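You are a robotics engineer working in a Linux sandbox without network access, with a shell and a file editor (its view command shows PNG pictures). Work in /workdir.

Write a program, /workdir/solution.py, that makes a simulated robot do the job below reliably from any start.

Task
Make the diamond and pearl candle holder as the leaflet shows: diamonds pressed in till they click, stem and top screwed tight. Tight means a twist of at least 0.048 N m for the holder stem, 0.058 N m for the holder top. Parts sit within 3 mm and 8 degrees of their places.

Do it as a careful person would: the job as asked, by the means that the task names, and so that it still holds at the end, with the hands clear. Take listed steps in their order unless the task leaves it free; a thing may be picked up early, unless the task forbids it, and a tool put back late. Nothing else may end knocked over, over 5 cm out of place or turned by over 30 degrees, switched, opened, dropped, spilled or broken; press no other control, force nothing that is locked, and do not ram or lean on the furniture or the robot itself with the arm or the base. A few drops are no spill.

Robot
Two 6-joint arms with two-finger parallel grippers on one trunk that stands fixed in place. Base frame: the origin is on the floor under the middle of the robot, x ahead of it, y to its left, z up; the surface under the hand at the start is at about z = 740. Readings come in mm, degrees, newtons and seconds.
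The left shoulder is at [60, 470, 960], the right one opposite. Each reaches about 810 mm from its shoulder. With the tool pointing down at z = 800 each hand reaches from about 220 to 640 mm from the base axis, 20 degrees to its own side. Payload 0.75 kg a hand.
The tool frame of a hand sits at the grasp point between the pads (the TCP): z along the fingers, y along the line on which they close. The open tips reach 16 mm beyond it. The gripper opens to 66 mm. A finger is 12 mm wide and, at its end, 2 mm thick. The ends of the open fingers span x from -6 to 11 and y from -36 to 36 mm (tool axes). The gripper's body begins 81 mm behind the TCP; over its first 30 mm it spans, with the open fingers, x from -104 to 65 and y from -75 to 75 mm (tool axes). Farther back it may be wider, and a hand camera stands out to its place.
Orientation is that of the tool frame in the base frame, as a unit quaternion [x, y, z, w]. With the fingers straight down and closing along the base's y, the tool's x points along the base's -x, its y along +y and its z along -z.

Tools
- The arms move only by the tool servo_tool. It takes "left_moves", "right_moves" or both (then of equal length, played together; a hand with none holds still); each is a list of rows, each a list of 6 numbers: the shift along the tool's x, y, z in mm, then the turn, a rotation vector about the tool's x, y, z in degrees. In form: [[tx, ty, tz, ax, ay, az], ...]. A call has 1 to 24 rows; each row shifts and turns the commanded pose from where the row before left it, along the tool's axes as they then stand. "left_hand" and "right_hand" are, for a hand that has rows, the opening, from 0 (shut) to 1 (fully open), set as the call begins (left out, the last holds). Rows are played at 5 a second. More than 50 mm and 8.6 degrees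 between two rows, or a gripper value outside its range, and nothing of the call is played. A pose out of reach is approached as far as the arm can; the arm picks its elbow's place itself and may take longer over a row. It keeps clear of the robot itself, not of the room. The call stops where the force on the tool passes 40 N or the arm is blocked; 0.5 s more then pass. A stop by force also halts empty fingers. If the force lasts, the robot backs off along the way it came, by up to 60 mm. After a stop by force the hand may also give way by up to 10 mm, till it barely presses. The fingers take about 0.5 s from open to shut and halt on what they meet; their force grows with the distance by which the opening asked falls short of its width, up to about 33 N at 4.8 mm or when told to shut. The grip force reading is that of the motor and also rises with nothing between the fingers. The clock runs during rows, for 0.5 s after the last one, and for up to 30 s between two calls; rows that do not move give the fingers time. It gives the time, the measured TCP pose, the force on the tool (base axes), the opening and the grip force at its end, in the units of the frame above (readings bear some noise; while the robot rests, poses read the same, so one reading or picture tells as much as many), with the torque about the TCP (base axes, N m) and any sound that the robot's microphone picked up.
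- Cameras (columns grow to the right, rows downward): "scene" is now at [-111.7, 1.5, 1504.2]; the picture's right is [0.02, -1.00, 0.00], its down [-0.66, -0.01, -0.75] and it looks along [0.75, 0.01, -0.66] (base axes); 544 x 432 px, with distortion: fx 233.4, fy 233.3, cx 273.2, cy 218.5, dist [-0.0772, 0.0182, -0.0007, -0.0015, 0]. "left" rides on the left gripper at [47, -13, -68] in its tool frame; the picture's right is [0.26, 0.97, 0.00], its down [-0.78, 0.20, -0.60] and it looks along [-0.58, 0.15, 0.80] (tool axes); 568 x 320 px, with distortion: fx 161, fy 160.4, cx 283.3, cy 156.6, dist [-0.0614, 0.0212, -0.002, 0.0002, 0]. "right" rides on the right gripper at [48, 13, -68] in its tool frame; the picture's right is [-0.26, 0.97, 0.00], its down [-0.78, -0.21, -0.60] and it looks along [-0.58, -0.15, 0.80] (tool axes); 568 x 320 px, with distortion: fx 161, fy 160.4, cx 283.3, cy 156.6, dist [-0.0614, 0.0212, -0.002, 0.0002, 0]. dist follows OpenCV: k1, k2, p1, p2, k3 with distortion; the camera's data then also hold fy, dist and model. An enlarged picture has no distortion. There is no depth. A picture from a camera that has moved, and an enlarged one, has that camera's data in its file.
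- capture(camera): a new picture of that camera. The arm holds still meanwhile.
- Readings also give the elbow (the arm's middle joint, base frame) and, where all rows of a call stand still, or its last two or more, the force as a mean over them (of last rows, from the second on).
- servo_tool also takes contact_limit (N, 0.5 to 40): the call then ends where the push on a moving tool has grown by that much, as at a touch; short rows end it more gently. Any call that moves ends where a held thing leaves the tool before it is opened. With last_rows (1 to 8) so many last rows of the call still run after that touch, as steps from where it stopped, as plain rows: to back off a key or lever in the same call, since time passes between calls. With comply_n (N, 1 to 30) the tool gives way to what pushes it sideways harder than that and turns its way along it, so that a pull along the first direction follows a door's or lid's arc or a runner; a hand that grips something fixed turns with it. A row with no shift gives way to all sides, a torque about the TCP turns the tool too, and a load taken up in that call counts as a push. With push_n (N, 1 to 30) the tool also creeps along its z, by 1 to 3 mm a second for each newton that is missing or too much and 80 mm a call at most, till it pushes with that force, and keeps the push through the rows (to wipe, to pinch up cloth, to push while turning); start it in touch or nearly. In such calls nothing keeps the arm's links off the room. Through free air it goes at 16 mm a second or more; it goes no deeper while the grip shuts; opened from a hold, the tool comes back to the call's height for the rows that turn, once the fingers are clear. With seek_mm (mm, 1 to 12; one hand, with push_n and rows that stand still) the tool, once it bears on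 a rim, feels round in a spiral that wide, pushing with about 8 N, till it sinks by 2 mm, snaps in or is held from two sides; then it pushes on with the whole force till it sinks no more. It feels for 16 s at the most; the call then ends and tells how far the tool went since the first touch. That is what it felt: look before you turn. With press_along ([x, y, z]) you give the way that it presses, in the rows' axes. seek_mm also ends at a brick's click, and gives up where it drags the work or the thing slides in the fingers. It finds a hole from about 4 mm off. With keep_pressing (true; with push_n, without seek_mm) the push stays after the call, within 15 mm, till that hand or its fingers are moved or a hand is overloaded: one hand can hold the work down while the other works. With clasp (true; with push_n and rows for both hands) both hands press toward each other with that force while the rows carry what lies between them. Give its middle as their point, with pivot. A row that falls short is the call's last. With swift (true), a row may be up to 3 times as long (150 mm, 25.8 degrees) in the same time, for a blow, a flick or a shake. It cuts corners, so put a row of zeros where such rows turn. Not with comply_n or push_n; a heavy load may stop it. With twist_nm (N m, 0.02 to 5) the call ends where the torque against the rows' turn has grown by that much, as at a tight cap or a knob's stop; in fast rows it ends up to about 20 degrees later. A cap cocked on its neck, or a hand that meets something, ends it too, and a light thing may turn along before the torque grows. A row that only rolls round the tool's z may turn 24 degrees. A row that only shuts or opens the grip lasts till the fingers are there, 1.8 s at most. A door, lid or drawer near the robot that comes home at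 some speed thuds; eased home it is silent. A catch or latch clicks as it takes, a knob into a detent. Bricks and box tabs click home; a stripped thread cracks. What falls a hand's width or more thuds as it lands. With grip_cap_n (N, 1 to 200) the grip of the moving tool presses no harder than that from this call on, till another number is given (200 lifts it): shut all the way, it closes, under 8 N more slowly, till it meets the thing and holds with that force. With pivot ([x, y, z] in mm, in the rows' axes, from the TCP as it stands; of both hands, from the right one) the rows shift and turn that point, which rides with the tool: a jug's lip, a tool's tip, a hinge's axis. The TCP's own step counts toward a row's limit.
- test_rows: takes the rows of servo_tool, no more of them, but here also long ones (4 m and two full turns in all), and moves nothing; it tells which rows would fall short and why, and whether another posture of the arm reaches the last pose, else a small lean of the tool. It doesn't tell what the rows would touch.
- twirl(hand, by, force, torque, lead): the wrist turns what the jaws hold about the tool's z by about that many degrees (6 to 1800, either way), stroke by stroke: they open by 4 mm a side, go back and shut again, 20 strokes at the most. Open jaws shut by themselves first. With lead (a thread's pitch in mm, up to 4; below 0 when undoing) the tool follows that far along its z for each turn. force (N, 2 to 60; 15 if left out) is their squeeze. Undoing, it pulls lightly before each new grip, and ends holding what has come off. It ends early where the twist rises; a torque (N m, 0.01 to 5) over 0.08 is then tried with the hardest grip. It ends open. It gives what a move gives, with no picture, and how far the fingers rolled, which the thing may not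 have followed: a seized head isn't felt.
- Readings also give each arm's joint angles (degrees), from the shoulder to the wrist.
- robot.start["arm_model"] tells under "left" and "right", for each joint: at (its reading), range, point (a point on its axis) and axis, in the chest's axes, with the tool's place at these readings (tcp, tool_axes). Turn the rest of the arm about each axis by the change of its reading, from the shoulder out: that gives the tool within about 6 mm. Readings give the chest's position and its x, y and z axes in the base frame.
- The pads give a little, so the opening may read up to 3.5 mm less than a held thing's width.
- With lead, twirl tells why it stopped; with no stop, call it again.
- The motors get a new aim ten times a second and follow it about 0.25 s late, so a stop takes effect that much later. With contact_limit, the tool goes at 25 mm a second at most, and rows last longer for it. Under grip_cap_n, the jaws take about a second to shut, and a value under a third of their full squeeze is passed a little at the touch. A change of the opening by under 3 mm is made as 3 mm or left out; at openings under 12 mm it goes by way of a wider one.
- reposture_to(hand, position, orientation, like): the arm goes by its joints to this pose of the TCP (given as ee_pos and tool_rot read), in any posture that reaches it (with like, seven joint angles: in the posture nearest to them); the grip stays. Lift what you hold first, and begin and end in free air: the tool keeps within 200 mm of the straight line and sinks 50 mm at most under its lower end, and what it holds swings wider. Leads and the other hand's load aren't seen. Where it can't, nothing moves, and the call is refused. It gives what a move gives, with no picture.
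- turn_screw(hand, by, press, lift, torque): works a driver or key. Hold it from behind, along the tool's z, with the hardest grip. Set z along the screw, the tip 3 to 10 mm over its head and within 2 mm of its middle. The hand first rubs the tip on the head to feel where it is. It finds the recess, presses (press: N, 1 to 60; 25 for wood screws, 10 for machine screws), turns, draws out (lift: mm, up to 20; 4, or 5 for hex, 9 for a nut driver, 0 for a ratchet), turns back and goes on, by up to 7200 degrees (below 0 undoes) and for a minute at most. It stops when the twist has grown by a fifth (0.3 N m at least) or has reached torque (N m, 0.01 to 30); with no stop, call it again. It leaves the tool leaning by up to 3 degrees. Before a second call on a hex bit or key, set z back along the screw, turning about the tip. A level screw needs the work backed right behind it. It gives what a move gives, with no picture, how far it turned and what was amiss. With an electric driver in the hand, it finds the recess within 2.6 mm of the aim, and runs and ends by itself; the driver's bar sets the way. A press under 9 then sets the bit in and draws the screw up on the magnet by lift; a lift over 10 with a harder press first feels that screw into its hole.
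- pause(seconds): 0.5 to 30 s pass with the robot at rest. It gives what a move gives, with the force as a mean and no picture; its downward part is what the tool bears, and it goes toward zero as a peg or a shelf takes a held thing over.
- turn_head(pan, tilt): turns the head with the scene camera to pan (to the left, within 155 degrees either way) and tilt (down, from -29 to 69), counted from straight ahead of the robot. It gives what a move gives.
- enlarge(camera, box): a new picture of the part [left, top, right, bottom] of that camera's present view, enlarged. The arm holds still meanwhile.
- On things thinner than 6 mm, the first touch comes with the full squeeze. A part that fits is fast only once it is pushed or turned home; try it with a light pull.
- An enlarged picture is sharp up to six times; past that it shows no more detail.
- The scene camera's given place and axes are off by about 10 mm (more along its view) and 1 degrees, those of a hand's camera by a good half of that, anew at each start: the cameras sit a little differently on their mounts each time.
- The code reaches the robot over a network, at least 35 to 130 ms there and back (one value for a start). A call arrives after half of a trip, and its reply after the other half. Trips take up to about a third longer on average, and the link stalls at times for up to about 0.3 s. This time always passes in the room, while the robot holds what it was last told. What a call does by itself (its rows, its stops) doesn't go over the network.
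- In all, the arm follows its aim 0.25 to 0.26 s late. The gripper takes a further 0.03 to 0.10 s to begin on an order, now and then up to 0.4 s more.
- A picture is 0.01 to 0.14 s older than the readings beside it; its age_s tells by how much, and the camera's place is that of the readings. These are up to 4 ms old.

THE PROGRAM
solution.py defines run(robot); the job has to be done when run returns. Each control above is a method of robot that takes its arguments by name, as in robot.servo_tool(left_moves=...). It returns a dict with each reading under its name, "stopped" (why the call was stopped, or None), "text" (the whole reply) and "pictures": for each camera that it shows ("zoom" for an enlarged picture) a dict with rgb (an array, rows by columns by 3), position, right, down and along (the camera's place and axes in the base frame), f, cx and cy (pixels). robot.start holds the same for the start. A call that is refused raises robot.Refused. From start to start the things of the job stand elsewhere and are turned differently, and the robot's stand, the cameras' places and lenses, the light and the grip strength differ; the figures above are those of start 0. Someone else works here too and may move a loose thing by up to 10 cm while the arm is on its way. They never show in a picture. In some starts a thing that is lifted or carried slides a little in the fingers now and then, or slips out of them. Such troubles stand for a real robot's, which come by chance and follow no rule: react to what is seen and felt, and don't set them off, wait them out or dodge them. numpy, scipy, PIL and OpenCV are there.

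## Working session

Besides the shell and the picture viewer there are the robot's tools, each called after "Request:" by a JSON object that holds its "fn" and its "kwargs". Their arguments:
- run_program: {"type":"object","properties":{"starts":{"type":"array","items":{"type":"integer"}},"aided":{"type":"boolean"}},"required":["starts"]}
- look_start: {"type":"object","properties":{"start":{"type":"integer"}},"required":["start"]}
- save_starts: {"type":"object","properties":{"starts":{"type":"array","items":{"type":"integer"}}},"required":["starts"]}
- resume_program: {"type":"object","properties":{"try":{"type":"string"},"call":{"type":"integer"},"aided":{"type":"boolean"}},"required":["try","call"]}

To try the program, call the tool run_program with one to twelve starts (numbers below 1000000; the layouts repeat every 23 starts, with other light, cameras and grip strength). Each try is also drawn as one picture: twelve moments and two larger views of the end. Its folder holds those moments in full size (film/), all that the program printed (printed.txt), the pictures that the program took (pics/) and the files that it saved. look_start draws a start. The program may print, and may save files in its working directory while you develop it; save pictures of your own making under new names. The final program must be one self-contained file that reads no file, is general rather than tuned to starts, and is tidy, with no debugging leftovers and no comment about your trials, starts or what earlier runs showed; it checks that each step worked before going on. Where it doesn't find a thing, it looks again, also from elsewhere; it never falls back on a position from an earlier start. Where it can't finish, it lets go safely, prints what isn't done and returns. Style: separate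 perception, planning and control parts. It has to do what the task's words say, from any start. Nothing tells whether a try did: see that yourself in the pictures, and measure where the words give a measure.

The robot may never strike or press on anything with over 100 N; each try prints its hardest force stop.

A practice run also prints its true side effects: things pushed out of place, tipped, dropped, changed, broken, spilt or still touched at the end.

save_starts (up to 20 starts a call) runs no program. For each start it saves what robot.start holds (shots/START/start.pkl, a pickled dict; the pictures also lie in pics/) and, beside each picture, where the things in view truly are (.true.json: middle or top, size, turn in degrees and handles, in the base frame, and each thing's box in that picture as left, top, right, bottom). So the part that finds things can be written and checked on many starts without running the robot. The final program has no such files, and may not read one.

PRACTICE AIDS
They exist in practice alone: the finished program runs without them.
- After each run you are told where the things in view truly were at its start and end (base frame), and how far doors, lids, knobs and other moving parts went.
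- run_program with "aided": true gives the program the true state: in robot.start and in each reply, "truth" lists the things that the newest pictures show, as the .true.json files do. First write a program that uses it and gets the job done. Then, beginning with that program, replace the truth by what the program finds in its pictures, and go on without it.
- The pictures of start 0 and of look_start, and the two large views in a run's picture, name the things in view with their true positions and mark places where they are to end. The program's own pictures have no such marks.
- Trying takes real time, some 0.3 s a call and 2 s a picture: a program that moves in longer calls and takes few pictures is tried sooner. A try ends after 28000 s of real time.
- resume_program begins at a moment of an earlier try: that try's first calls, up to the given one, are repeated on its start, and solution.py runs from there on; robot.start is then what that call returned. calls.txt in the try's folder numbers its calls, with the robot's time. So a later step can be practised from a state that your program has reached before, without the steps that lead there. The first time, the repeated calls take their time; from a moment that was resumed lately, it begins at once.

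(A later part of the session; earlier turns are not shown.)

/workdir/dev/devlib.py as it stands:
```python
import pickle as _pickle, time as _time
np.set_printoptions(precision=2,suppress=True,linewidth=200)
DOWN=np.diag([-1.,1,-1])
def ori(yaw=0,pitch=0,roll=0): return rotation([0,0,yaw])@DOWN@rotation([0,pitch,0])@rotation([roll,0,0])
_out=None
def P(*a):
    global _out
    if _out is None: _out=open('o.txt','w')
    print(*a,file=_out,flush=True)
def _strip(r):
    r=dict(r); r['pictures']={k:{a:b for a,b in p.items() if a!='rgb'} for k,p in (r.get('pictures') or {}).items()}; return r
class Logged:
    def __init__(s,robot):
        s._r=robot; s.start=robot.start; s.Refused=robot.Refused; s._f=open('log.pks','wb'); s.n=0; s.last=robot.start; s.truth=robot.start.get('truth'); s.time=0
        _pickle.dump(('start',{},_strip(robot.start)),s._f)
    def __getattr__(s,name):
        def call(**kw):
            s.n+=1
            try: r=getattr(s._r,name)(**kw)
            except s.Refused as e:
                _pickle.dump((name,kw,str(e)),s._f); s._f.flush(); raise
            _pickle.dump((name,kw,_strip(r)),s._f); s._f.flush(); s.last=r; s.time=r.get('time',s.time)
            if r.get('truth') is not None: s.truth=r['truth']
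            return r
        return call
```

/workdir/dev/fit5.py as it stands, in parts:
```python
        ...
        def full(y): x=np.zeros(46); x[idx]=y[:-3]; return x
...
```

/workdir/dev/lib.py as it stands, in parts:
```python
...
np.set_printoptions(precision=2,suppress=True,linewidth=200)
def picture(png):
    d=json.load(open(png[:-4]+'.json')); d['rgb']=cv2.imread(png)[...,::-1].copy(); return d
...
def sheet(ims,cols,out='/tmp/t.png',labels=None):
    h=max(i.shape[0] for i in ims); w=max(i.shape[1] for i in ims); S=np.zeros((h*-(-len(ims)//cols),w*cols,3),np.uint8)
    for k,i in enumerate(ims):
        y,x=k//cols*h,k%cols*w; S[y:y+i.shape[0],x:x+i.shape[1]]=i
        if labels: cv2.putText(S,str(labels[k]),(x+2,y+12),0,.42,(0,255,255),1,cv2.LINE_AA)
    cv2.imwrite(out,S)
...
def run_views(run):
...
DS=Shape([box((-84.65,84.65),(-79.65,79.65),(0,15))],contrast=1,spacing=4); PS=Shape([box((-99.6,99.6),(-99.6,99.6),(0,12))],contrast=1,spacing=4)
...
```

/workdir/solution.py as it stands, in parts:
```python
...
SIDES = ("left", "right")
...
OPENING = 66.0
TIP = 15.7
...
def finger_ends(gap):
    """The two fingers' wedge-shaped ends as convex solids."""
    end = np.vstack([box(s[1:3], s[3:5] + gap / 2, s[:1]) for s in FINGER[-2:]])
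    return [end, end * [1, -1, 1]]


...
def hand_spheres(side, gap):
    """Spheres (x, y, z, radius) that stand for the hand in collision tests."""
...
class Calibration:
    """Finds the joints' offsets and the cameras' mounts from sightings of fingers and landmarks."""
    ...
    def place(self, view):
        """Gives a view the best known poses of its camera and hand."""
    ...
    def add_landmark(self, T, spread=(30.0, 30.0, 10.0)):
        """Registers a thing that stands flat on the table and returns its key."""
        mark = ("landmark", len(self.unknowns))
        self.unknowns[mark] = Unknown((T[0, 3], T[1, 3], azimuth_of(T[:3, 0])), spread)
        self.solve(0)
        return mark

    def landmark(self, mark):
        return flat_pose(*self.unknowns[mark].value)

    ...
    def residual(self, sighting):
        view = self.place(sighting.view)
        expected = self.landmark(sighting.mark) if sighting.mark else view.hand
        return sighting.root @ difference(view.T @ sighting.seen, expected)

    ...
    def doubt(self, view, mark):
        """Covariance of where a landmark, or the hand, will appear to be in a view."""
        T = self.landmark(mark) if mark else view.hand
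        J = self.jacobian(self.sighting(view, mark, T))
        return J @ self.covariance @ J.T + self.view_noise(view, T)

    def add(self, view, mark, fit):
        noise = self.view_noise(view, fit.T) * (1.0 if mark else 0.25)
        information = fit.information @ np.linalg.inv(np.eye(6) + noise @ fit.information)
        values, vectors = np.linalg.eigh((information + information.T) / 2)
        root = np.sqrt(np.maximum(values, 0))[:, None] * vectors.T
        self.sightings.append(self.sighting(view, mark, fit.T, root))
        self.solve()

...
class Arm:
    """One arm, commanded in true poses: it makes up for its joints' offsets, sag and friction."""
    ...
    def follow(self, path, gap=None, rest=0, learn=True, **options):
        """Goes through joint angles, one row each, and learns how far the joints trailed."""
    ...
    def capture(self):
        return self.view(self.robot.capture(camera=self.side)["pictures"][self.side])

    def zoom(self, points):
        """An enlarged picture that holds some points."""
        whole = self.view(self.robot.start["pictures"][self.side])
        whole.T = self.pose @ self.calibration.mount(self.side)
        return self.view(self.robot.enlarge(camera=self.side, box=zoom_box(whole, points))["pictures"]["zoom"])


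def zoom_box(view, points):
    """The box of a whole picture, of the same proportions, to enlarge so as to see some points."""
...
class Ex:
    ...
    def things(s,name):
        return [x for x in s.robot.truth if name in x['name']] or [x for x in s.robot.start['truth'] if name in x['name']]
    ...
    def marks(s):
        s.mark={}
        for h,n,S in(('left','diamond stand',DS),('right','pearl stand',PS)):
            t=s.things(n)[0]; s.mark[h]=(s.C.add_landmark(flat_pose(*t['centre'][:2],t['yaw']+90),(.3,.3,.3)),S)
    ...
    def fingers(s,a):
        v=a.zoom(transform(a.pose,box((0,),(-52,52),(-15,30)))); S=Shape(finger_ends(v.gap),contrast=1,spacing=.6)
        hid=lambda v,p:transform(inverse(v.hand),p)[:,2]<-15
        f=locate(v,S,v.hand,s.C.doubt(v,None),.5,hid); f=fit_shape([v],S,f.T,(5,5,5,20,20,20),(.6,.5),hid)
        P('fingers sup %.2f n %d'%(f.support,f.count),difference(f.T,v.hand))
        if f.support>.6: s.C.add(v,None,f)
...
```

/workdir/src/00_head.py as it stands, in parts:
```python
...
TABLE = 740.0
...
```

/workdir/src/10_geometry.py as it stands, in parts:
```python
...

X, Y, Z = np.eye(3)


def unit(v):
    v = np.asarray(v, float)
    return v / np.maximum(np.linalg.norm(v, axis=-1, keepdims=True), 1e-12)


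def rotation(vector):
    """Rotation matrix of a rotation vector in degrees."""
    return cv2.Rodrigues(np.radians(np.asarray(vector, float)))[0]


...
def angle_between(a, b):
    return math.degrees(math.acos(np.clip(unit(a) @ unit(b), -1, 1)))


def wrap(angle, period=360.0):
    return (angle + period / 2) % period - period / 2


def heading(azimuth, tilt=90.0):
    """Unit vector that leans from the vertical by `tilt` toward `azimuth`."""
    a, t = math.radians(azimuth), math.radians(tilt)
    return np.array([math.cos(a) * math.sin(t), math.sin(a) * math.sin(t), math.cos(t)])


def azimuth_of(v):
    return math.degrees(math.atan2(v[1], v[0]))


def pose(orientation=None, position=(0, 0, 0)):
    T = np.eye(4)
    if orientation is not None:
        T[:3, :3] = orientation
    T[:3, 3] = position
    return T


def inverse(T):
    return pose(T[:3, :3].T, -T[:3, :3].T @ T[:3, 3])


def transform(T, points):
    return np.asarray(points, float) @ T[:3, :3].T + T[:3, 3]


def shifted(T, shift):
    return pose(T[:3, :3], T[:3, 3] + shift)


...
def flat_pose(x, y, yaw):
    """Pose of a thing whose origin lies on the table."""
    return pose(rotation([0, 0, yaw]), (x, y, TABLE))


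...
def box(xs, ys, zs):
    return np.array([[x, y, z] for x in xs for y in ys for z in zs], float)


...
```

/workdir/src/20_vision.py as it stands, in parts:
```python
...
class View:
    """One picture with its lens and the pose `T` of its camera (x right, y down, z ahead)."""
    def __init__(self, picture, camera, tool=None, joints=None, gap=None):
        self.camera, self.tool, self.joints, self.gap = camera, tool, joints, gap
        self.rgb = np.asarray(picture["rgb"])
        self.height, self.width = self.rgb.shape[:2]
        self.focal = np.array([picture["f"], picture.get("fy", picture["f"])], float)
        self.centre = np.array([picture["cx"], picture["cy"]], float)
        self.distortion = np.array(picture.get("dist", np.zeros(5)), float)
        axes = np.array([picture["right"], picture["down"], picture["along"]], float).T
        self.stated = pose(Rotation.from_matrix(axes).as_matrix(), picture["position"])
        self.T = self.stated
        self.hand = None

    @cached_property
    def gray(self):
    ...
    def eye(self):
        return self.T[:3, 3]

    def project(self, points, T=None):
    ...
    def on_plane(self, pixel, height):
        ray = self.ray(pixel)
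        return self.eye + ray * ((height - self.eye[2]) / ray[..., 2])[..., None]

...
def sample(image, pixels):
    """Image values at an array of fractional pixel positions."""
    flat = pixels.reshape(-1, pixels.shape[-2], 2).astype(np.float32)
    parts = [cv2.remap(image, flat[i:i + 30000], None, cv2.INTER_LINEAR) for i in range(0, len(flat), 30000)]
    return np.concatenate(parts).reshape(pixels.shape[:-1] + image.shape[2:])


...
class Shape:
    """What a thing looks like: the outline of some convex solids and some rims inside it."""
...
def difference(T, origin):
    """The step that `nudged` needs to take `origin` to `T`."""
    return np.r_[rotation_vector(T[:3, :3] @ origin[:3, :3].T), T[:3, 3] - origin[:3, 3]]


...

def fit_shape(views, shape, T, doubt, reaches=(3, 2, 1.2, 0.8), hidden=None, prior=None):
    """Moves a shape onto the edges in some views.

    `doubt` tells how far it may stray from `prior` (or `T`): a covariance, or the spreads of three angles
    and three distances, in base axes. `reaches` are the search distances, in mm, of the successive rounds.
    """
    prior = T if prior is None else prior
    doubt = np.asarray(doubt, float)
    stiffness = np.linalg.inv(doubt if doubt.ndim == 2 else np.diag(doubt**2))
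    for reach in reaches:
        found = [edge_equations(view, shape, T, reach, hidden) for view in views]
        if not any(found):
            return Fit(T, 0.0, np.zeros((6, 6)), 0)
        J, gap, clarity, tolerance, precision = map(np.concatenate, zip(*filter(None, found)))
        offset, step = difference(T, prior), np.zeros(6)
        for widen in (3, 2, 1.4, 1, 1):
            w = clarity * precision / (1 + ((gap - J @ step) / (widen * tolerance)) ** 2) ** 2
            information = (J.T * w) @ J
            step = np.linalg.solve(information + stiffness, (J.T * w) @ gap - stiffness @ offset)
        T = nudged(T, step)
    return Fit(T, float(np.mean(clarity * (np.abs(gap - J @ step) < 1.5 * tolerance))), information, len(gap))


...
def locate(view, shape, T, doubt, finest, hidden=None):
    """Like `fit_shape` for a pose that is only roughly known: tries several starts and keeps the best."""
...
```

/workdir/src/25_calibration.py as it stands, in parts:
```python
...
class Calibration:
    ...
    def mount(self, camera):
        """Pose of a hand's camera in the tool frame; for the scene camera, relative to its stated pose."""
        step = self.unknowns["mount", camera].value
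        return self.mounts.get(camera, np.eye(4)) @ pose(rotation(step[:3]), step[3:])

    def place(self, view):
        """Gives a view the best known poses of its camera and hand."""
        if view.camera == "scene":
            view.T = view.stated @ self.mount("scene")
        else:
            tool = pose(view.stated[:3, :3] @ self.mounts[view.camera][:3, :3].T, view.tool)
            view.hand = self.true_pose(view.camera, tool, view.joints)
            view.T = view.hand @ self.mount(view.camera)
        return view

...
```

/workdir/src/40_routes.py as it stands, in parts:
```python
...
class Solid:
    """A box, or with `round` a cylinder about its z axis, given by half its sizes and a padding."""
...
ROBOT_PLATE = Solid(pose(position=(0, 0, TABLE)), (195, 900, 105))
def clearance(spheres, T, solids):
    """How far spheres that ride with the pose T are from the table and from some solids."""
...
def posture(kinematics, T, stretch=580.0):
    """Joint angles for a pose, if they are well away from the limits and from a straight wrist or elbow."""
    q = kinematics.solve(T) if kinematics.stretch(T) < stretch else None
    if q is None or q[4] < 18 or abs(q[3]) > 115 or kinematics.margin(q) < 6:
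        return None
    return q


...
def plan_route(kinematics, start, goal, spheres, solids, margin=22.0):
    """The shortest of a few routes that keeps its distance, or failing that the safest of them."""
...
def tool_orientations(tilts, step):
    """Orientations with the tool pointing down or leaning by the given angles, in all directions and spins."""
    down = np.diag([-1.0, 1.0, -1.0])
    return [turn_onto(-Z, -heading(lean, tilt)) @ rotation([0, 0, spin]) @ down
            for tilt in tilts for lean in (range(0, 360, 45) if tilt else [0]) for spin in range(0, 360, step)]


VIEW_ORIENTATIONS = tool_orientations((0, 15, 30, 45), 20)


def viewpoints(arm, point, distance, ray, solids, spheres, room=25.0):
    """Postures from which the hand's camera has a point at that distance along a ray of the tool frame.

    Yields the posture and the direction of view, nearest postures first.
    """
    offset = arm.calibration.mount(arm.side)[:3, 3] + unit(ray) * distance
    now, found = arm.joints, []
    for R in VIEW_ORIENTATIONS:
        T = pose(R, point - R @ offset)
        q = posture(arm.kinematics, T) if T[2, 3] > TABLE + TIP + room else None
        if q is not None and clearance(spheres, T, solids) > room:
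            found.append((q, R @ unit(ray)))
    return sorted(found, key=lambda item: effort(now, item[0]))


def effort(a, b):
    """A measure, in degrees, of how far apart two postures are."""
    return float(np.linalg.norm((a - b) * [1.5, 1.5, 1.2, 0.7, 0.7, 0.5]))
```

View /tmp/t.png

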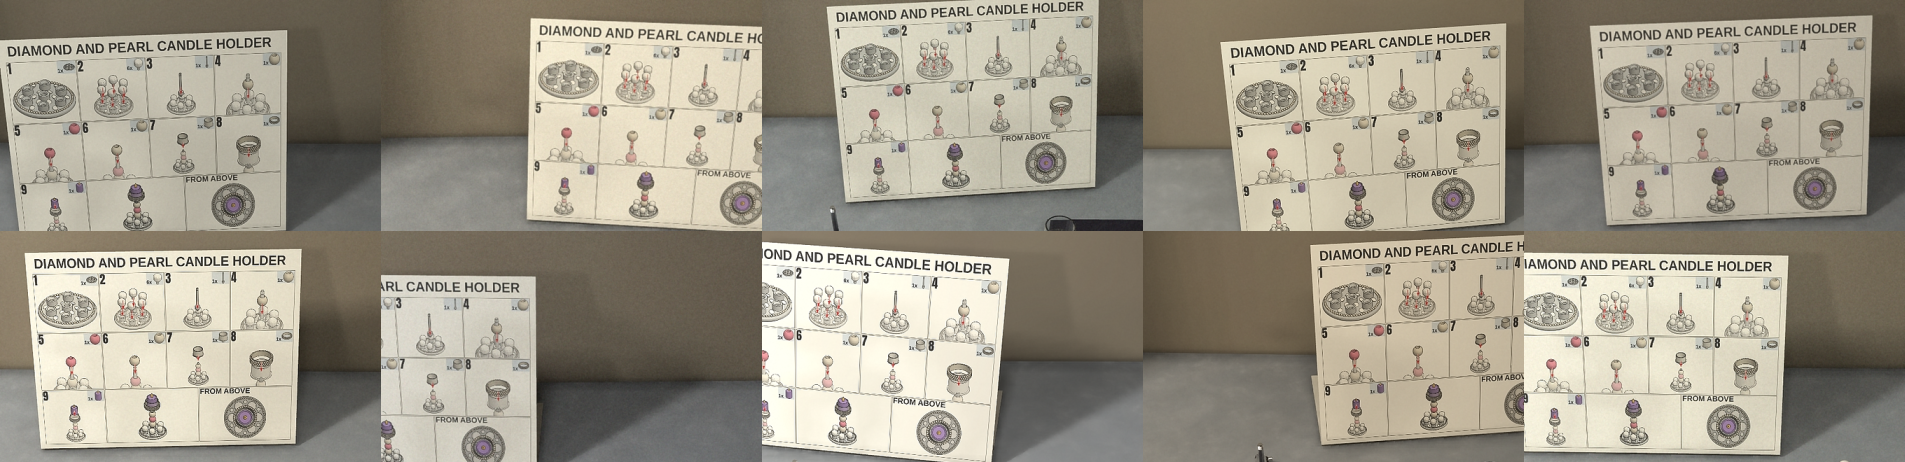

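```bash
cd /workdir; cat > dev/t9.py <<'E'
exec(open('/workdir/dev/lib.py').read())
ims=[]
for s in map(int,sys.argv[1:]):
    st,vs=run_views(f'027_start{s}'); tiles=vs[1:9]
    xs=np.arange(800,180,-1.); ys=np.arange(600,-600,-1.); Pn=np.stack([*np.meshgrid(xs,ys,indexing='ij'),np.full((len(xs),len(ys)),745.)],-1)
    px=vs[0].project(Pn); out=sample(vs[0].rgb,px); best=np.full(Pn.shape[:2],0.)
    for v in tiles:
        px=v.project(Pn); d=np.minimum(np.minimum(px[...,0],v.width-1-px[...,0]),np.minimum(px[...,1],v.height-1-px[...,1])); k=d>best; out[k]=sample(v.rgb,px)[k]; best[k]=d[k]
    ims.append(cv2.resize(out[...,::-1],None,fx=.8,fy=.8,interpolation=cv2.INTER_AREA))
print([round(v.focal[0]) for v in tiles])
sheet(ims,2)
E
python3 dev/t9.py 0 4 6 11 13 16
```

```text
[1214, 1400, 1406, 1213, 1506, 1693, 1707, 1508]
```

View /tmp/t.png

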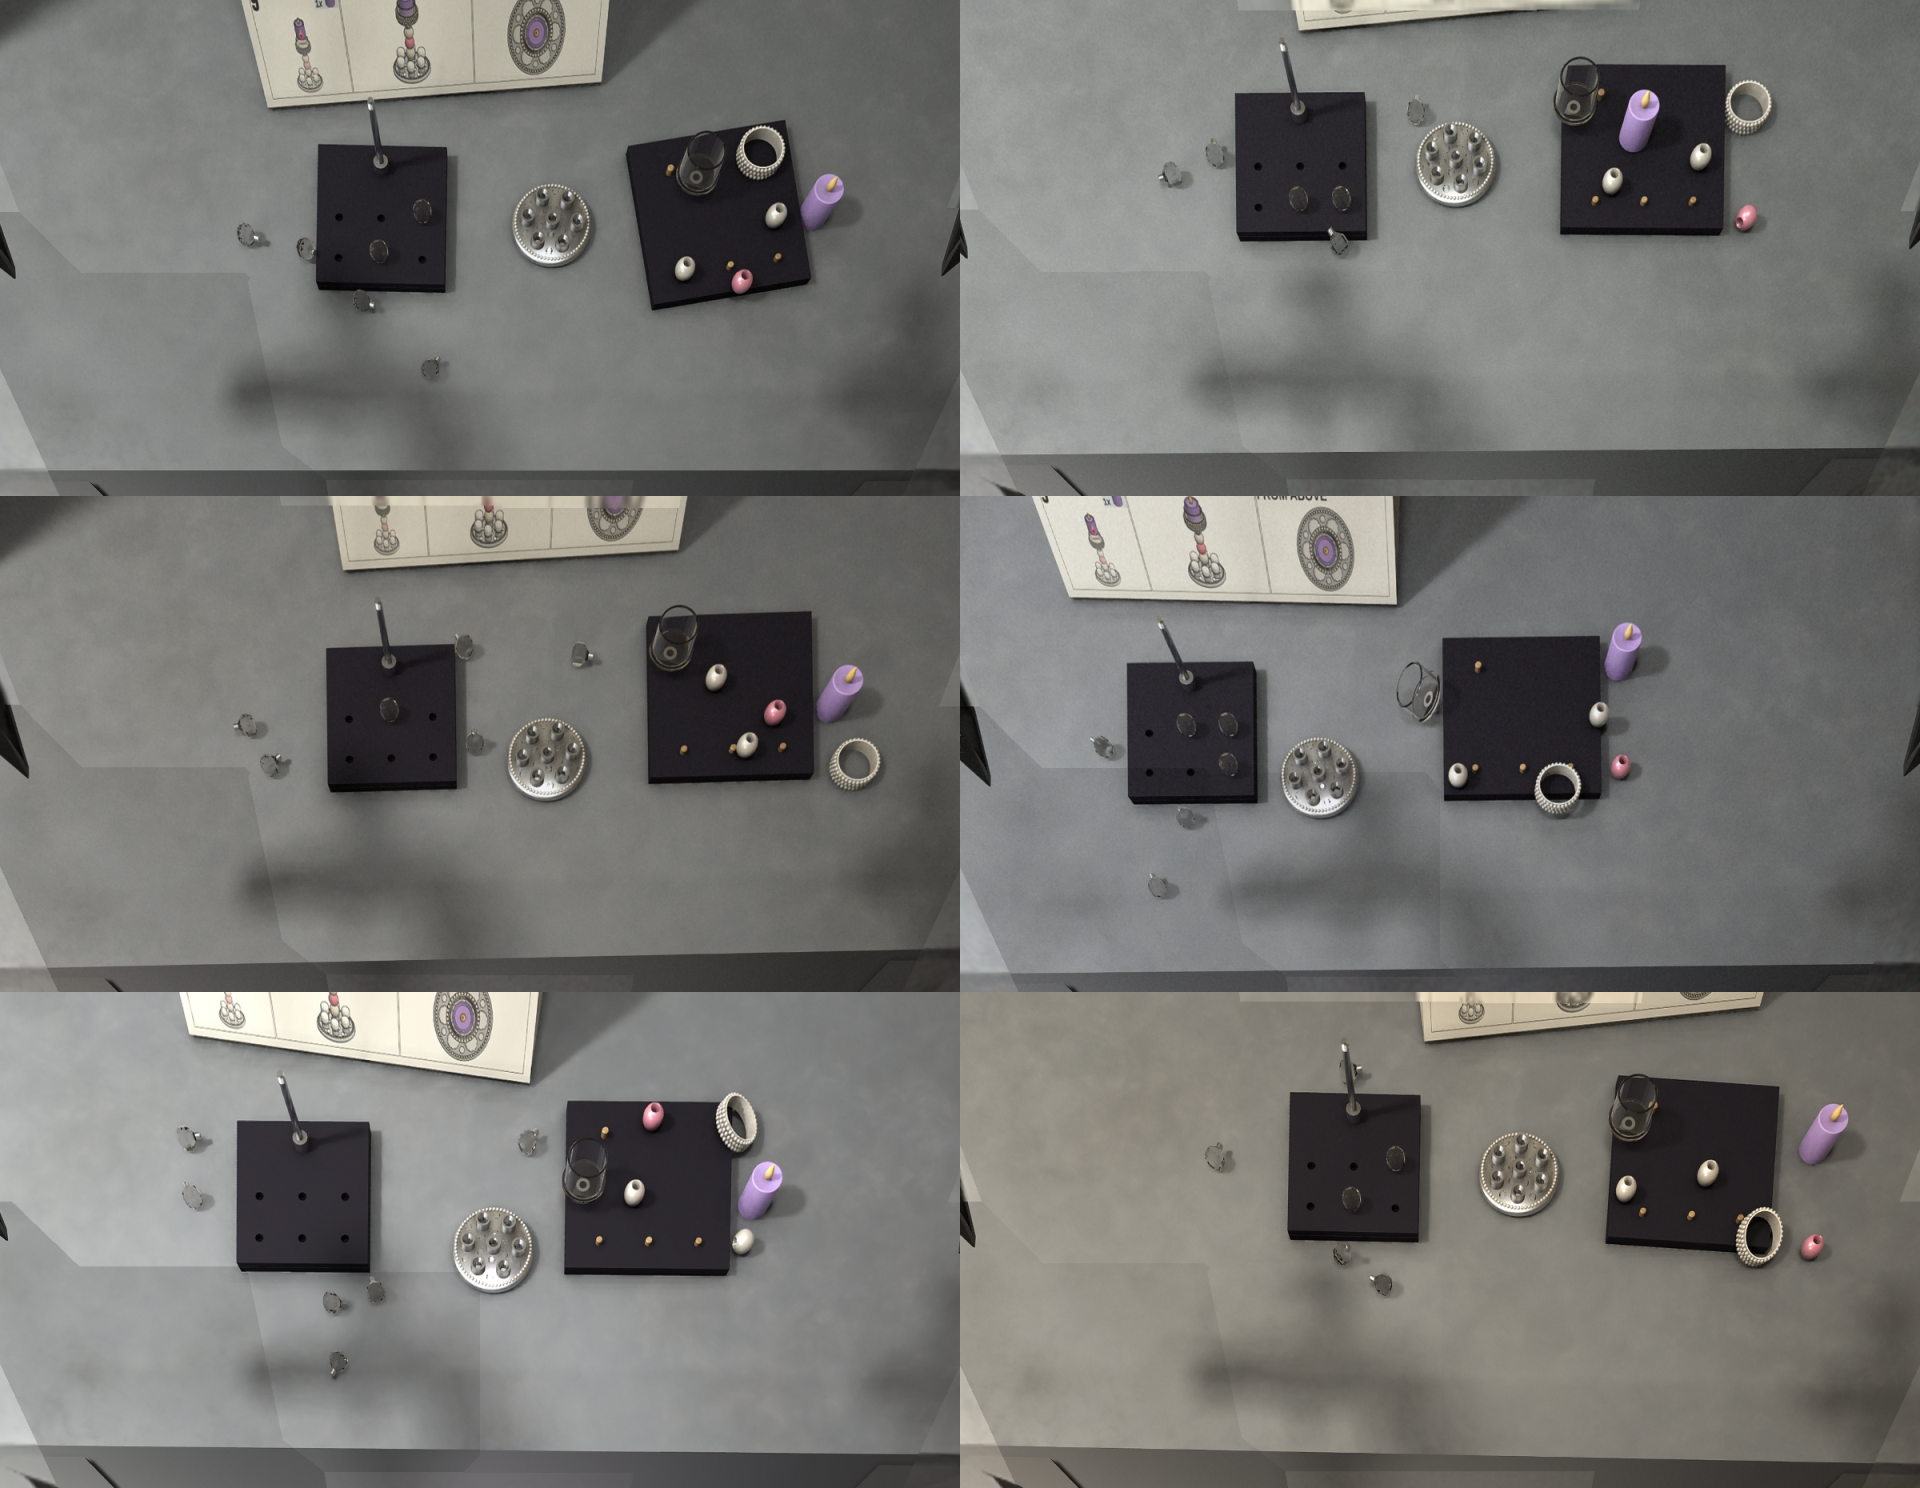

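```bash
cd /workdir; python3 - <<'E'
s=open('src/20_vision.py').read()
s=s.replace("""        self.T = self.stated
        self.hand = None
""","""        self.T = self.stated
        self.turn = np.eye(4)  # of the picture's axes from the camera's, where it has been redrawn
        self.hand = None
""")
open('src/20_vision.py','w').write(s)
s=open('src/25_calibration.py').read()
s=s.replace('view.T = view.stated @ self.mount("scene")','view.T = view.stated @ self.mount("scene") @ view.turn')
open('src/25_calibration.py','w').write(s)
E
cat > src/30_survey.py <<'E'
# ======================================================================================
# Perception: the whole table, from the head's camera
# ======================================================================================

WORK_AREA = ((240.0, 800.0), (-590.0, 590.0))
TILES = [box((x - 140, x + 140), (y - 155, y + 155), (TABLE + 10,)) for x in (350, 610) for y in (420, 140, -140, -420)]
MAP_SCALE = 1.25  # pixels per millimetre of the table


def overhead(whole, tiles):
    """Joins the head camera's pictures into one that looks straight down from the same eye."""
    (near, far), (right, left) = WORK_AREA
    x, y, z = whole.eye
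    rows, columns = int((far - near) * MAP_SCALE), int((left - right) * MAP_SCALE)
    view = View({"rgb": np.zeros((rows, columns, 3), np.uint8), "position": whole.eye, "right": -Y, "down": -X,
                 "along": -Z, "f": (z - TABLE) * MAP_SCALE, "cx": (left - y) * MAP_SCALE,
                 "cy": (far - x) * MAP_SCALE}, "scene")
    view.stated, view.turn = whole.stated, inverse(whole.T) @ view.T
    points = view.on_plane(np.dstack(np.meshgrid(np.arange(columns), np.arange(rows))), TABLE).astype(np.float32)
    base = sample(whole.rgb, whole.project(points)).astype(np.float32)
    total, weight = 1e-3 * base, np.full((rows, columns, 1), 1e-3, np.float32)
    for tile in tiles:
        pixels = tile.project(points)
        border = np.minimum(pixels - 2, [tile.width - 3, tile.height - 3] - pixels).min(2)
        inside = border > 0
        colours = sample(tile.rgb, pixels)[inside].astype(np.float32)
        share = np.minimum(border[inside], 40)[:, None] ** 2 / 400
        total[inside] += share * colours * np.median(base[inside] / np.maximum(colours, 1), 0)
        weight[inside] += share
    view.rgb = np.clip(total / weight, 0, 255).astype(np.uint8)
    return view


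def blobs(mask, least):
    """The pixels (column, row) of each connected part of a mask that has at least so many, largest first."""
    count, labels, stats, _ = cv2.connectedComponentsWithStats(mask.astype(np.uint8))
    found = []
    for k in sorted(range(1, count), key=lambda k: -stats[k, 4]):
        left, top, width, height, area = stats[k]
        if area >= least:
            found.append(np.argwhere(labels[top:top + height, left:left + width] == k)[:, ::-1] + [left, top])
    return found


def disc(radius):
    size = 2 * int(round(radius)) + 1
    return cv2.getStructuringElement(cv2.MORPH_ELLIPSE, (size, size))


def opened(mask, radius):
    return cv2.morphologyEx(mask.astype(np.uint8), cv2.MORPH_OPEN, disc(radius)) > 0


def closed(mask, radius):
    return cv2.morphologyEx(mask.astype(np.uint8), cv2.MORPH_CLOSE, disc(radius)) > 0


def find_stands(view):
    """The fits of the two dark stands, by kind, as far as they are seen."""
    found = {}
    for darkness in (0.42, 0.33, 0.52):
        for pixels in blobs(opened(view.gray < darkness * np.median(view.gray), 6), 12000 * MAP_SCALE**2):
            centre, _, angle = cv2.minAreaRect(view.on_plane(pixels, TABLE + 7)[:, :2].astype(np.float32))
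            options = [(fit_shape([view], kind.shape, flat_pose(*centre, angle + turn), (1.5, 1.5, 5, 15, 15, 15),
                                  (10, 6, 4, 2.5, 1.5)), kind) for kind in STANDS for turn in (0, 90)]
            fit, kind = max(options, key=lambda option: option[0].support - abs(option[0].T[2, 3] - TABLE) / 150)
            if fit.support > (found[kind].support if kind in found else 0.5):
                found[kind] = fit
        if len(found) == len(STANDS):
            break
    return found
E
cat > src/18_parts.py <<'E'
E
cat > dev/t10.py <<'E'
exec(open('/workdir/dev/lib.py').read())
@dataclass(eq=False)
class K: name:str; shape:object
STANDS=[K('diamond stand',DS),K('pearl stand',PS)]
for s in (0,1,4,5,6,10,11,13,16,18):
    st,vs=run_views(f'027_start{s}'); t0=time.time(); v=overhead(vs[0],vs[1:9]); t1=time.time(); f=find_stands(v); t2=time.time()
    tr={t['name']:t for u in vs for t in u.truth}
    print(s,'%.1f %.1f'%(t1-t0,t2-t1),[(k.name[0],round(x.support,2),x.T[:3,3]-([*tr[k.name]['centre'][:2],740] if k.name in tr else 0),round(wrap(azimuth_of(x.T[:3,0]),180),1)) for k,x in f.items()])
E
python3 dev/t10.py
```

```text
0 1.2 0.1 [('p', 0.95, array([ 0.83,  3.59, -7.14]), 9.7), ('d', 0.97, array([526.43, 122.52, 737.54]), -0.9)]
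1 1.2 0.1 [('p', 0.92, array([ 7.03, -3.69,  8.57]), -89.6), ('d', 0.97, array([521.62,  65.82, 747.04]), 0.5)]
4 1.1 0.1 [('p', 0.82, array([19.93,  2.98,  2.41]), 89.4), ('d', 0.94, array([586.46, 172.11, 742.38]), 0.5)]
5 1.1 0.1 [('p', 0.81, array([-25.89,  -9.35,   5.22]), 89.5), ('d', 0.98, array([-22.18, -10.05,   3.41]), -0.4)]
6 1.1 0.1 [('p', 0.94, array([ 7.65, -8.84,  4.46]), -89.3), ('d', 0.97, array([520.54, 110.09, 738.74]), 0.8)]
10 1.1 0.1 [('p', 0.87, array([ 16.55,  -9.22, -10.03]), -4.1), ('d', 0.95, array([ 24.35,  -9.65, -11.23]), -0.8)]
11 1.1 0.1 [('p', 0.88, array([ 534.82, -103.3 ,  723.56]), -89.4), ('d', 0.97, array([ -3.14,  -3.82, -18.8 ]), 0.6)]
13 1.1 0.1 [('p', 0.89, array([ 3.94, -4.18, 15.83]), 89.3), ('d', 0.99, array([ 9.13, -4.82, 13.94]), -0.6)]
16 1.0 0.1 [('p', 0.86, array([ -5.26, -14.19,   4.03]), 86.2), ('d', 0.99, array([570.49, 105.37, 748.08]), -0.9)]
18 1.1 0.1 [('p', 0.95, array([10.63, -6.29, -0.22]), 88.5), ('d', 0.97, array([11.44, -6.62, -0.39]), 0.2)]
```

```bash
cd /workdir; python3 - <<'E'
s=open('src/40_routes.py').read()
i=s.index('VIEW_ORIENTATIONS = ')
s=s[:i]+'''VIEW_ORIENTATIONS = tool_orientations((0, 15, 30, 45), 20)
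# Directions in the tool frame in which the hand's camera sees past or between the open fingers.
SIGHT_LINES = unit([(-0.18, 0, 1), (-0.42, 0, 1), (-0.72, 0, 1)])


def viewpoints(arm, point, distance, solids, cost, room=14.0, lines=SIGHT_LINES):
    """Postures that have a point at that distance from the hand's camera, with the directions of view.

    They come in the order of `cost`, a function of the posture and the direction.
    """
    eye, options = arm.calibration.mount(arm.side)[:3, 3], []
    for line in lines:
        aim = (eye + line * distance) * [1, 0, 1]
        for R in VIEW_ORIENTATIONS:
            T, direction = pose(R, point - R @ aim), R @ unit(aim - eye)
            if direction[2] < -0.45 and T[2, 3] > TABLE + TIP + room:
                q = posture(arm.kinematics, T)
                if q is not None:
                    options.append((cost(q, direction), T, q, direction))
    for _, T, q, direction in sorted(options, key=lambda option: option[0]):
        if clearance(hand_spheres(arm.side, OPENING), T, solids) > room:
            yield q, direction


def effort(a, b):
    """A measure, in degrees, of how far apart two postures are."""
    return float(np.linalg.norm((a - b) * [1.5, 1.5, 1.2, 0.7, 0.7, 0.5]))


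'''
open('src/40_routes.py','w').write(s)
s=open('src/30_survey.py').read()
s+='''

def balanced(view):
    """The picture in units of the table's colour, smoothed a little."""
    rgb = cv2.GaussianBlur(view.rgb, (0, 0), 0.8).astype(np.float32)
    return rgb / np.median(rgb[::4, ::4].reshape(-1, 3), 0)


def find_leaflet(view):
    """The pose of the middle of the leaflet's lower edge, x pointing behind it, and half its width; or None."""
    red, green, blue = cv2.split(balanced(view))
    for pixels in blobs(opened(closed((red > 1.05) & (red > 1.07 * blue), 6), 12), 2500 * MAP_SCALE**2):
        if pixels[:, 1].min() < 10:
            corners = view.on_plane(cv2.convexHull(pixels.astype(np.int32))[:, 0], TABLE)
            tilts = np.arange(-40, 40, 0.5)
            depths = corners @ np.array([heading(tilt) for tilt in tilts]).T
            k = np.argmin(corners.mean(0) @ np.array([heading(tilt) for tilt in tilts]).T - depths.min(0))
            ahead, across = heading(tilts[k]), corners @ heading(tilts[k] + 90)
            middle = ahead * depths[:, k].min() + heading(tilts[k] + 90) * (across.min() + across.max()) / 2
            return flat_pose(*middle[:2], tilts[k]), np.ptp(across) / 2
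    return None
'''
open('src/30_survey.py','w').write(s)
E
cat > src/22_parts.py <<'E'
# ======================================================================================
# The things of the job
# ======================================================================================


@dataclass(eq=False)
class Stand:
    name: str
    half: tuple

    @cached_property
    def shape(self):
        x, y, z = self.half
        return Shape([box((-x, x), (-y, y), (0, 2 * z))], contrast=1, spacing=4.0)


DIAMOND_STAND = Stand("diamond stand", (84.65, 79.65, 7.5))
PEARL_STAND = Stand("pearl stand", (99.6, 99.6, 6.0))
STANDS = (DIAMOND_STAND, PEARL_STAND)


E
rm src/18_parts.py
cat > src/60_rig.py <<'E'
# ======================================================================================
# Control: getting about and looking
# ======================================================================================


class Trouble(Exception):
    """A step did not go as planned and may be tried afresh."""


class Rig:
    """Both arms and all cameras, with what is known about where they truly are."""

    def __init__(self, robot):
        self.robot = robot
        self.calibration = Calibration(robot.start)
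        self.arms = [Arm(robot, side, self.calibration) for side in SIDES]
        self.marks = {}
        self.whole = None

    def go(self, arm, q, solids, gap=None, load=None):
        """Takes an arm to a posture, keeping the hand and what it holds away from things."""
        spheres = hand_spheres(arm.side, round(max(arm.gap, gap or 0)))
        spheres = spheres if load is None else np.vstack([spheres, load])
        reply = arm.follow(plan_route(arm.kinematics, arm.joints, q, spheres, solids), gap, rest=1)
        if reply["stopped"]:
            raise Trouble(f"the {arm.side} arm was stopped on its way: {reply['stopped']}")

    def park(self, arm, solids):
        q = posture(arm.kinematics, pose(DOWNWARD, (290, 470 * arm.sign, 990)))
        if effort(q, arm.joints) > 5:
            self.go(arm, q, solids, OPENING)

    def overview(self):
        """A picture of the whole table."""
        if self.whole is None:
            self.robot.turn_head(pan=0, tilt=48)
        self.whole = self.calibration.place(View(self.robot.capture(camera="scene")["pictures"]["scene"], "scene"))
        replies = [self.robot.enlarge(camera="scene", box=zoom_box(self.whole, tile)) for tile in TILES]
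        return overhead(self.whole, [self.calibration.place(View(r["pictures"]["zoom"], "scene")) for r in replies])

    def calibrate(self, view, solids):
        """Finds the errors of all cameras and joints from pictures of the fingers and the two stands."""
        fits = find_stands(view)
        if len(fits) < len(STANDS):
            raise Trouble("a stand was not seen")
        for stand, fit in fits.items():
            self.marks[stand] = self.calibration.add_landmark(fit.T)
        seen = {stand: inverse(view.T) @ fit.T for stand, fit in fits.items()}
        for stand in STANDS:
            fit = fit_shape([view], stand.shape, view.T @ seen[stand], LOOSE, (2, 1.5))
            self.calibration.add(view, self.marks[stand], fit)
        stem = shifted(self.stand_pose(DIAMOND_STAND), Z * 50)
        solids = solids + [Solid(pose(position=(620, 0, TABLE)), (340, 700, 68)), Solid(stem, (85, 85, 50), True)]
        for arm in self.arms:
            self.sight_fingers(arm, solids)
            nearest = min(STANDS, key=lambda s: np.linalg.norm(self.stand_pose(s)[:3, 3] - arm.kinematics.shoulder))
            self.sight_stand(arm, nearest, solids)
            self.park(arm, solids)

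    def stand_pose(self, stand):
        return self.calibration.landmark(self.marks[stand])

    def sight_fingers(self, arm, solids):
        def upper_part(view, points):
            return transform(inverse(view.hand), points)[:, 2] < -15

        for x, y, yaw in ((290, 470, 90), (300, 330, -90), (300, 400, 45), (330, 330, 0), (300, 250, -90)):
            T = pose(rotation([0, 0, yaw * arm.sign]) @ DOWNWARD, (x, y * arm.sign, 900))
            self.go(arm, posture(arm.kinematics, T), solids, OPENING)
            view = arm.zoom(transform(arm.pose, box((0,), (-52, 52), (-15, 30))))
            shape = Shape(finger_ends(view.gap), contrast=1, spacing=0.6)
            fit = locate(view, shape, view.hand, self.calibration.doubt(view, None), 0.5, upper_part)
            fit = fit_shape([view], shape, fit.T, LOOSE, (0.6, 0.5), upper_part)
            trace("fingers", arm.side, round(fit.support, 2), fit.count, difference(fit.T, view.hand))
            if fit.support > 0.6:
                return self.calibration.add(view, None, fit)
        raise Trouble(f"the {arm.side} hand's fingers were not made out")

    def sight_stand(self, arm, stand, solids, wanted=7):
        """Looks at a stand from postures that differ as much as they can."""
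        options = [q for distance in (280, 200) for q, direction in viewpoints(
            arm, self.stand_pose(stand)[:3, 3], distance, solids, lambda q, _: effort(q, arm.read_joints), 22.0,
            SIGHT_LINES[:1]) if direction[2] < -0.6]
        tried, good = [], 0
        while good < wanted and len(tried) < 2 * wanted:
            q = max(options, key=lambda q: min((effort(q, p) for p in tried), default=0))
            tried.append(q)
            self.go(arm, q, solids, OPENING)
            view = arm.zoom(transform(self.stand_pose(stand), stand.shape.solids[0] * (1.2 if good else 1.6)))
            fit = locate(view, stand.shape, self.stand_pose(stand), self.calibration.doubt(view, self.marks[stand]), 1.5)
            fit = fit_shape([view], stand.shape, fit.T, LOOSE, (2, 1.5))
            trace("stand", arm.side, round(fit.support, 2), fit.count, difference(fit.T, self.stand_pose(stand)))
            if fit.support > 0.62 and fit.count > 80:
                self.calibration.add(view, self.marks[stand], fit)
                good += 1
        if good < 4:
            raise Trouble(f"the {arm.side} hand's camera did not make out the {stand.name}")


E
python3 - <<'E'
import re
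s=open('/workdir/src/10_geometry.py').read()
s=s.replace("X, Y, Z = np.eye(3)\n","X, Y, Z = np.eye(3)\nDOWNWARD = np.diag([-1.0, 1.0, -1.0])  # the tool pointing down, its camera on the robot's side\n")
open('/workdir/src/10_geometry.py','w').write(s)
s=open('/workdir/src/40_routes.py').read()
s=s.replace("    down = np.diag([-1.0, 1.0, -1.0])\n","").replace("@ down\n","@ DOWNWARD\n")
open('/workdir/src/40_routes.py','w').write(s)
s=open('/workdir/src/20_vision.py').read()
s=s.replace("def fit_shape(views","LOOSE = (5, 5, 5, 20, 20, 20)\n\n\ndef fit_shape(views")
open('/workdir/src/20_vision.py','w').write(s)
s=open('/workdir/dev/devlib.py').read()
s=s.replace("def _strip(r):","def trace(*a): P(*a)\ndef _strip(r):")
open('/workdir/dev/devlib.py','w').write(s)
s=open('/workdir/dev/lib.py').read()
s=s.replace("def picture(png):","def trace(*a): pass\ndef picture(png):")
open('/workdir/dev/lib.py','w').write(s)
E
cat > dev/yb.sh <<'E'
#!/bin/bash
# build an experiment on top of src (without the task's run), no Ex helpers
cd /workdir; cat $(ls src/*.py | grep -v 90_) dev/devlib.py "$@" > solution.py; python3 -m py_compile solution.py
E
chmod +x dev/yb.sh
cat > dev/e21.py <<'E'
def run(robot):
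    r=Logged(robot); g=Rig(r); solids=[ROBOT_PLATE]; t0=_time.process_time()
    for a in g.arms: g.park(a,solids)
    v=g.overview(); truth=r.truth; lf=find_leaflet(v); P('leaflet',lf and (lf[0][:3,3],azimuth_of(lf[0][:3,0]),lf[1]))
    if lf: solids.append(Solid(lf[0]@pose(position=(100,0,0)),(100,lf[1],300)))
    g.calibrate(v,solids); r.capture(camera='scene'); truth=r.truth; C=g.calibration
    for k,u in C.unknowns.items(): P(k,u.value)
    P('res',[round(float(np.linalg.norm(C.residual(s))),1) for s in C.sightings],'cpu',_time.process_time()-t0,'t',r.time)
    P([(t['name'],t['centre'],t['yaw']) for t in truth if 'stand' in t['name']])
    _pickle.dump(dict(cal={k:u.value for k,u in C.unknowns.items()},mounts=C.mounts,model=r.start['arm_model'],pics=_strip(r.start)['pictures'],truth=truth,marks={s.name:g.stand_pose(s) for s in STANDS}),open('c.pkl','wb'))
    g.overview()
    for s in STANDS: solids.append(Solid(shifted(g.stand_pose(s),Z*s.half[2]),s.half))
    parts=[t for t in truth if 'stand' not in t['name'] and 'leaflet' not in t['name']]
    for t in parts: z=np.array(t['size'])/2; solids.append(Solid(pose(position=t['centre']),(z[0],z[0],z[2]),True,3))
    out=[]
    for a in g.arms:
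        for t in parts:
            c=np.array(t['centre'])
            if (c[1]>0)!=(a.sign>0): continue
            rad=max(t['size'])/2; seen=[]; d=110+rad
            for k in range(3):
                now=a.joints
                cost=(lambda q,u:effort(q,now)*.1+angle_between(u,-Z)) if k==0 else (lambda q,u:effort(q,now)*.1+abs(angle_between(u,-Z)-38)+2*max(0,45-min(angle_between(u,w) for w in seen))+(0 if k<2 else -.3*angle_between(u,seen[1])))
                o=next(viewpoints(a,c,d,solids,cost),None)
                if o is None: P('no view',t['name']); break
                g.go(a,o[0],solids,66); seen.append(o[1]); a.zoom(c+box(*[(-rad-6,rad+6)]*3)*.8); out.append((r.n,t))
        g.park(a,solids)
    _pickle.dump(out,open('items.pkl','wb')); P('cpu',_time.process_time()-t0)
E
dev/yb.sh dev/e21.py; cat > dev/t11.py <<'E'
exec(open('/workdir/dev/lib.py').read())
for s in (0,1,4,5,6,10,11,13,16,18):
    st,vs=run_views(f'027_start{s}'); v=overhead(vs[0],vs[1:9]); l=find_leaflet(v); print(s,l and (l[0][:2,3],round(azimuth_of(l[0][:3,0])),round(l[1])),[(t['centre'],t['yaw']) for t in vs[-1].truth if 'leaflet' in t['name']])
E
python3 dev/t11.py
```

```text
0 (array([687.08,  59.64]), 4, 229) []
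1 (array([ 706.94, -152.08]), -5, 227) []
4 (array([779.31,  63.76]), 6, 121) []
5 (array([685.56, -24.84]), 7, 175) []
6 (array([726.35, -40.83]), 4, 222) []
10 (array([737.33,  37.23]), 2, 217) []
11 (array([674.33, 281.1 ]), -1, 225) []
13 (array([716.44, 111.27]), -8, 174) []
16 (array([ 766.67, -190.49]), 6, 215) []
18 (array([719.94, 109.76]), -1, 223) []
```

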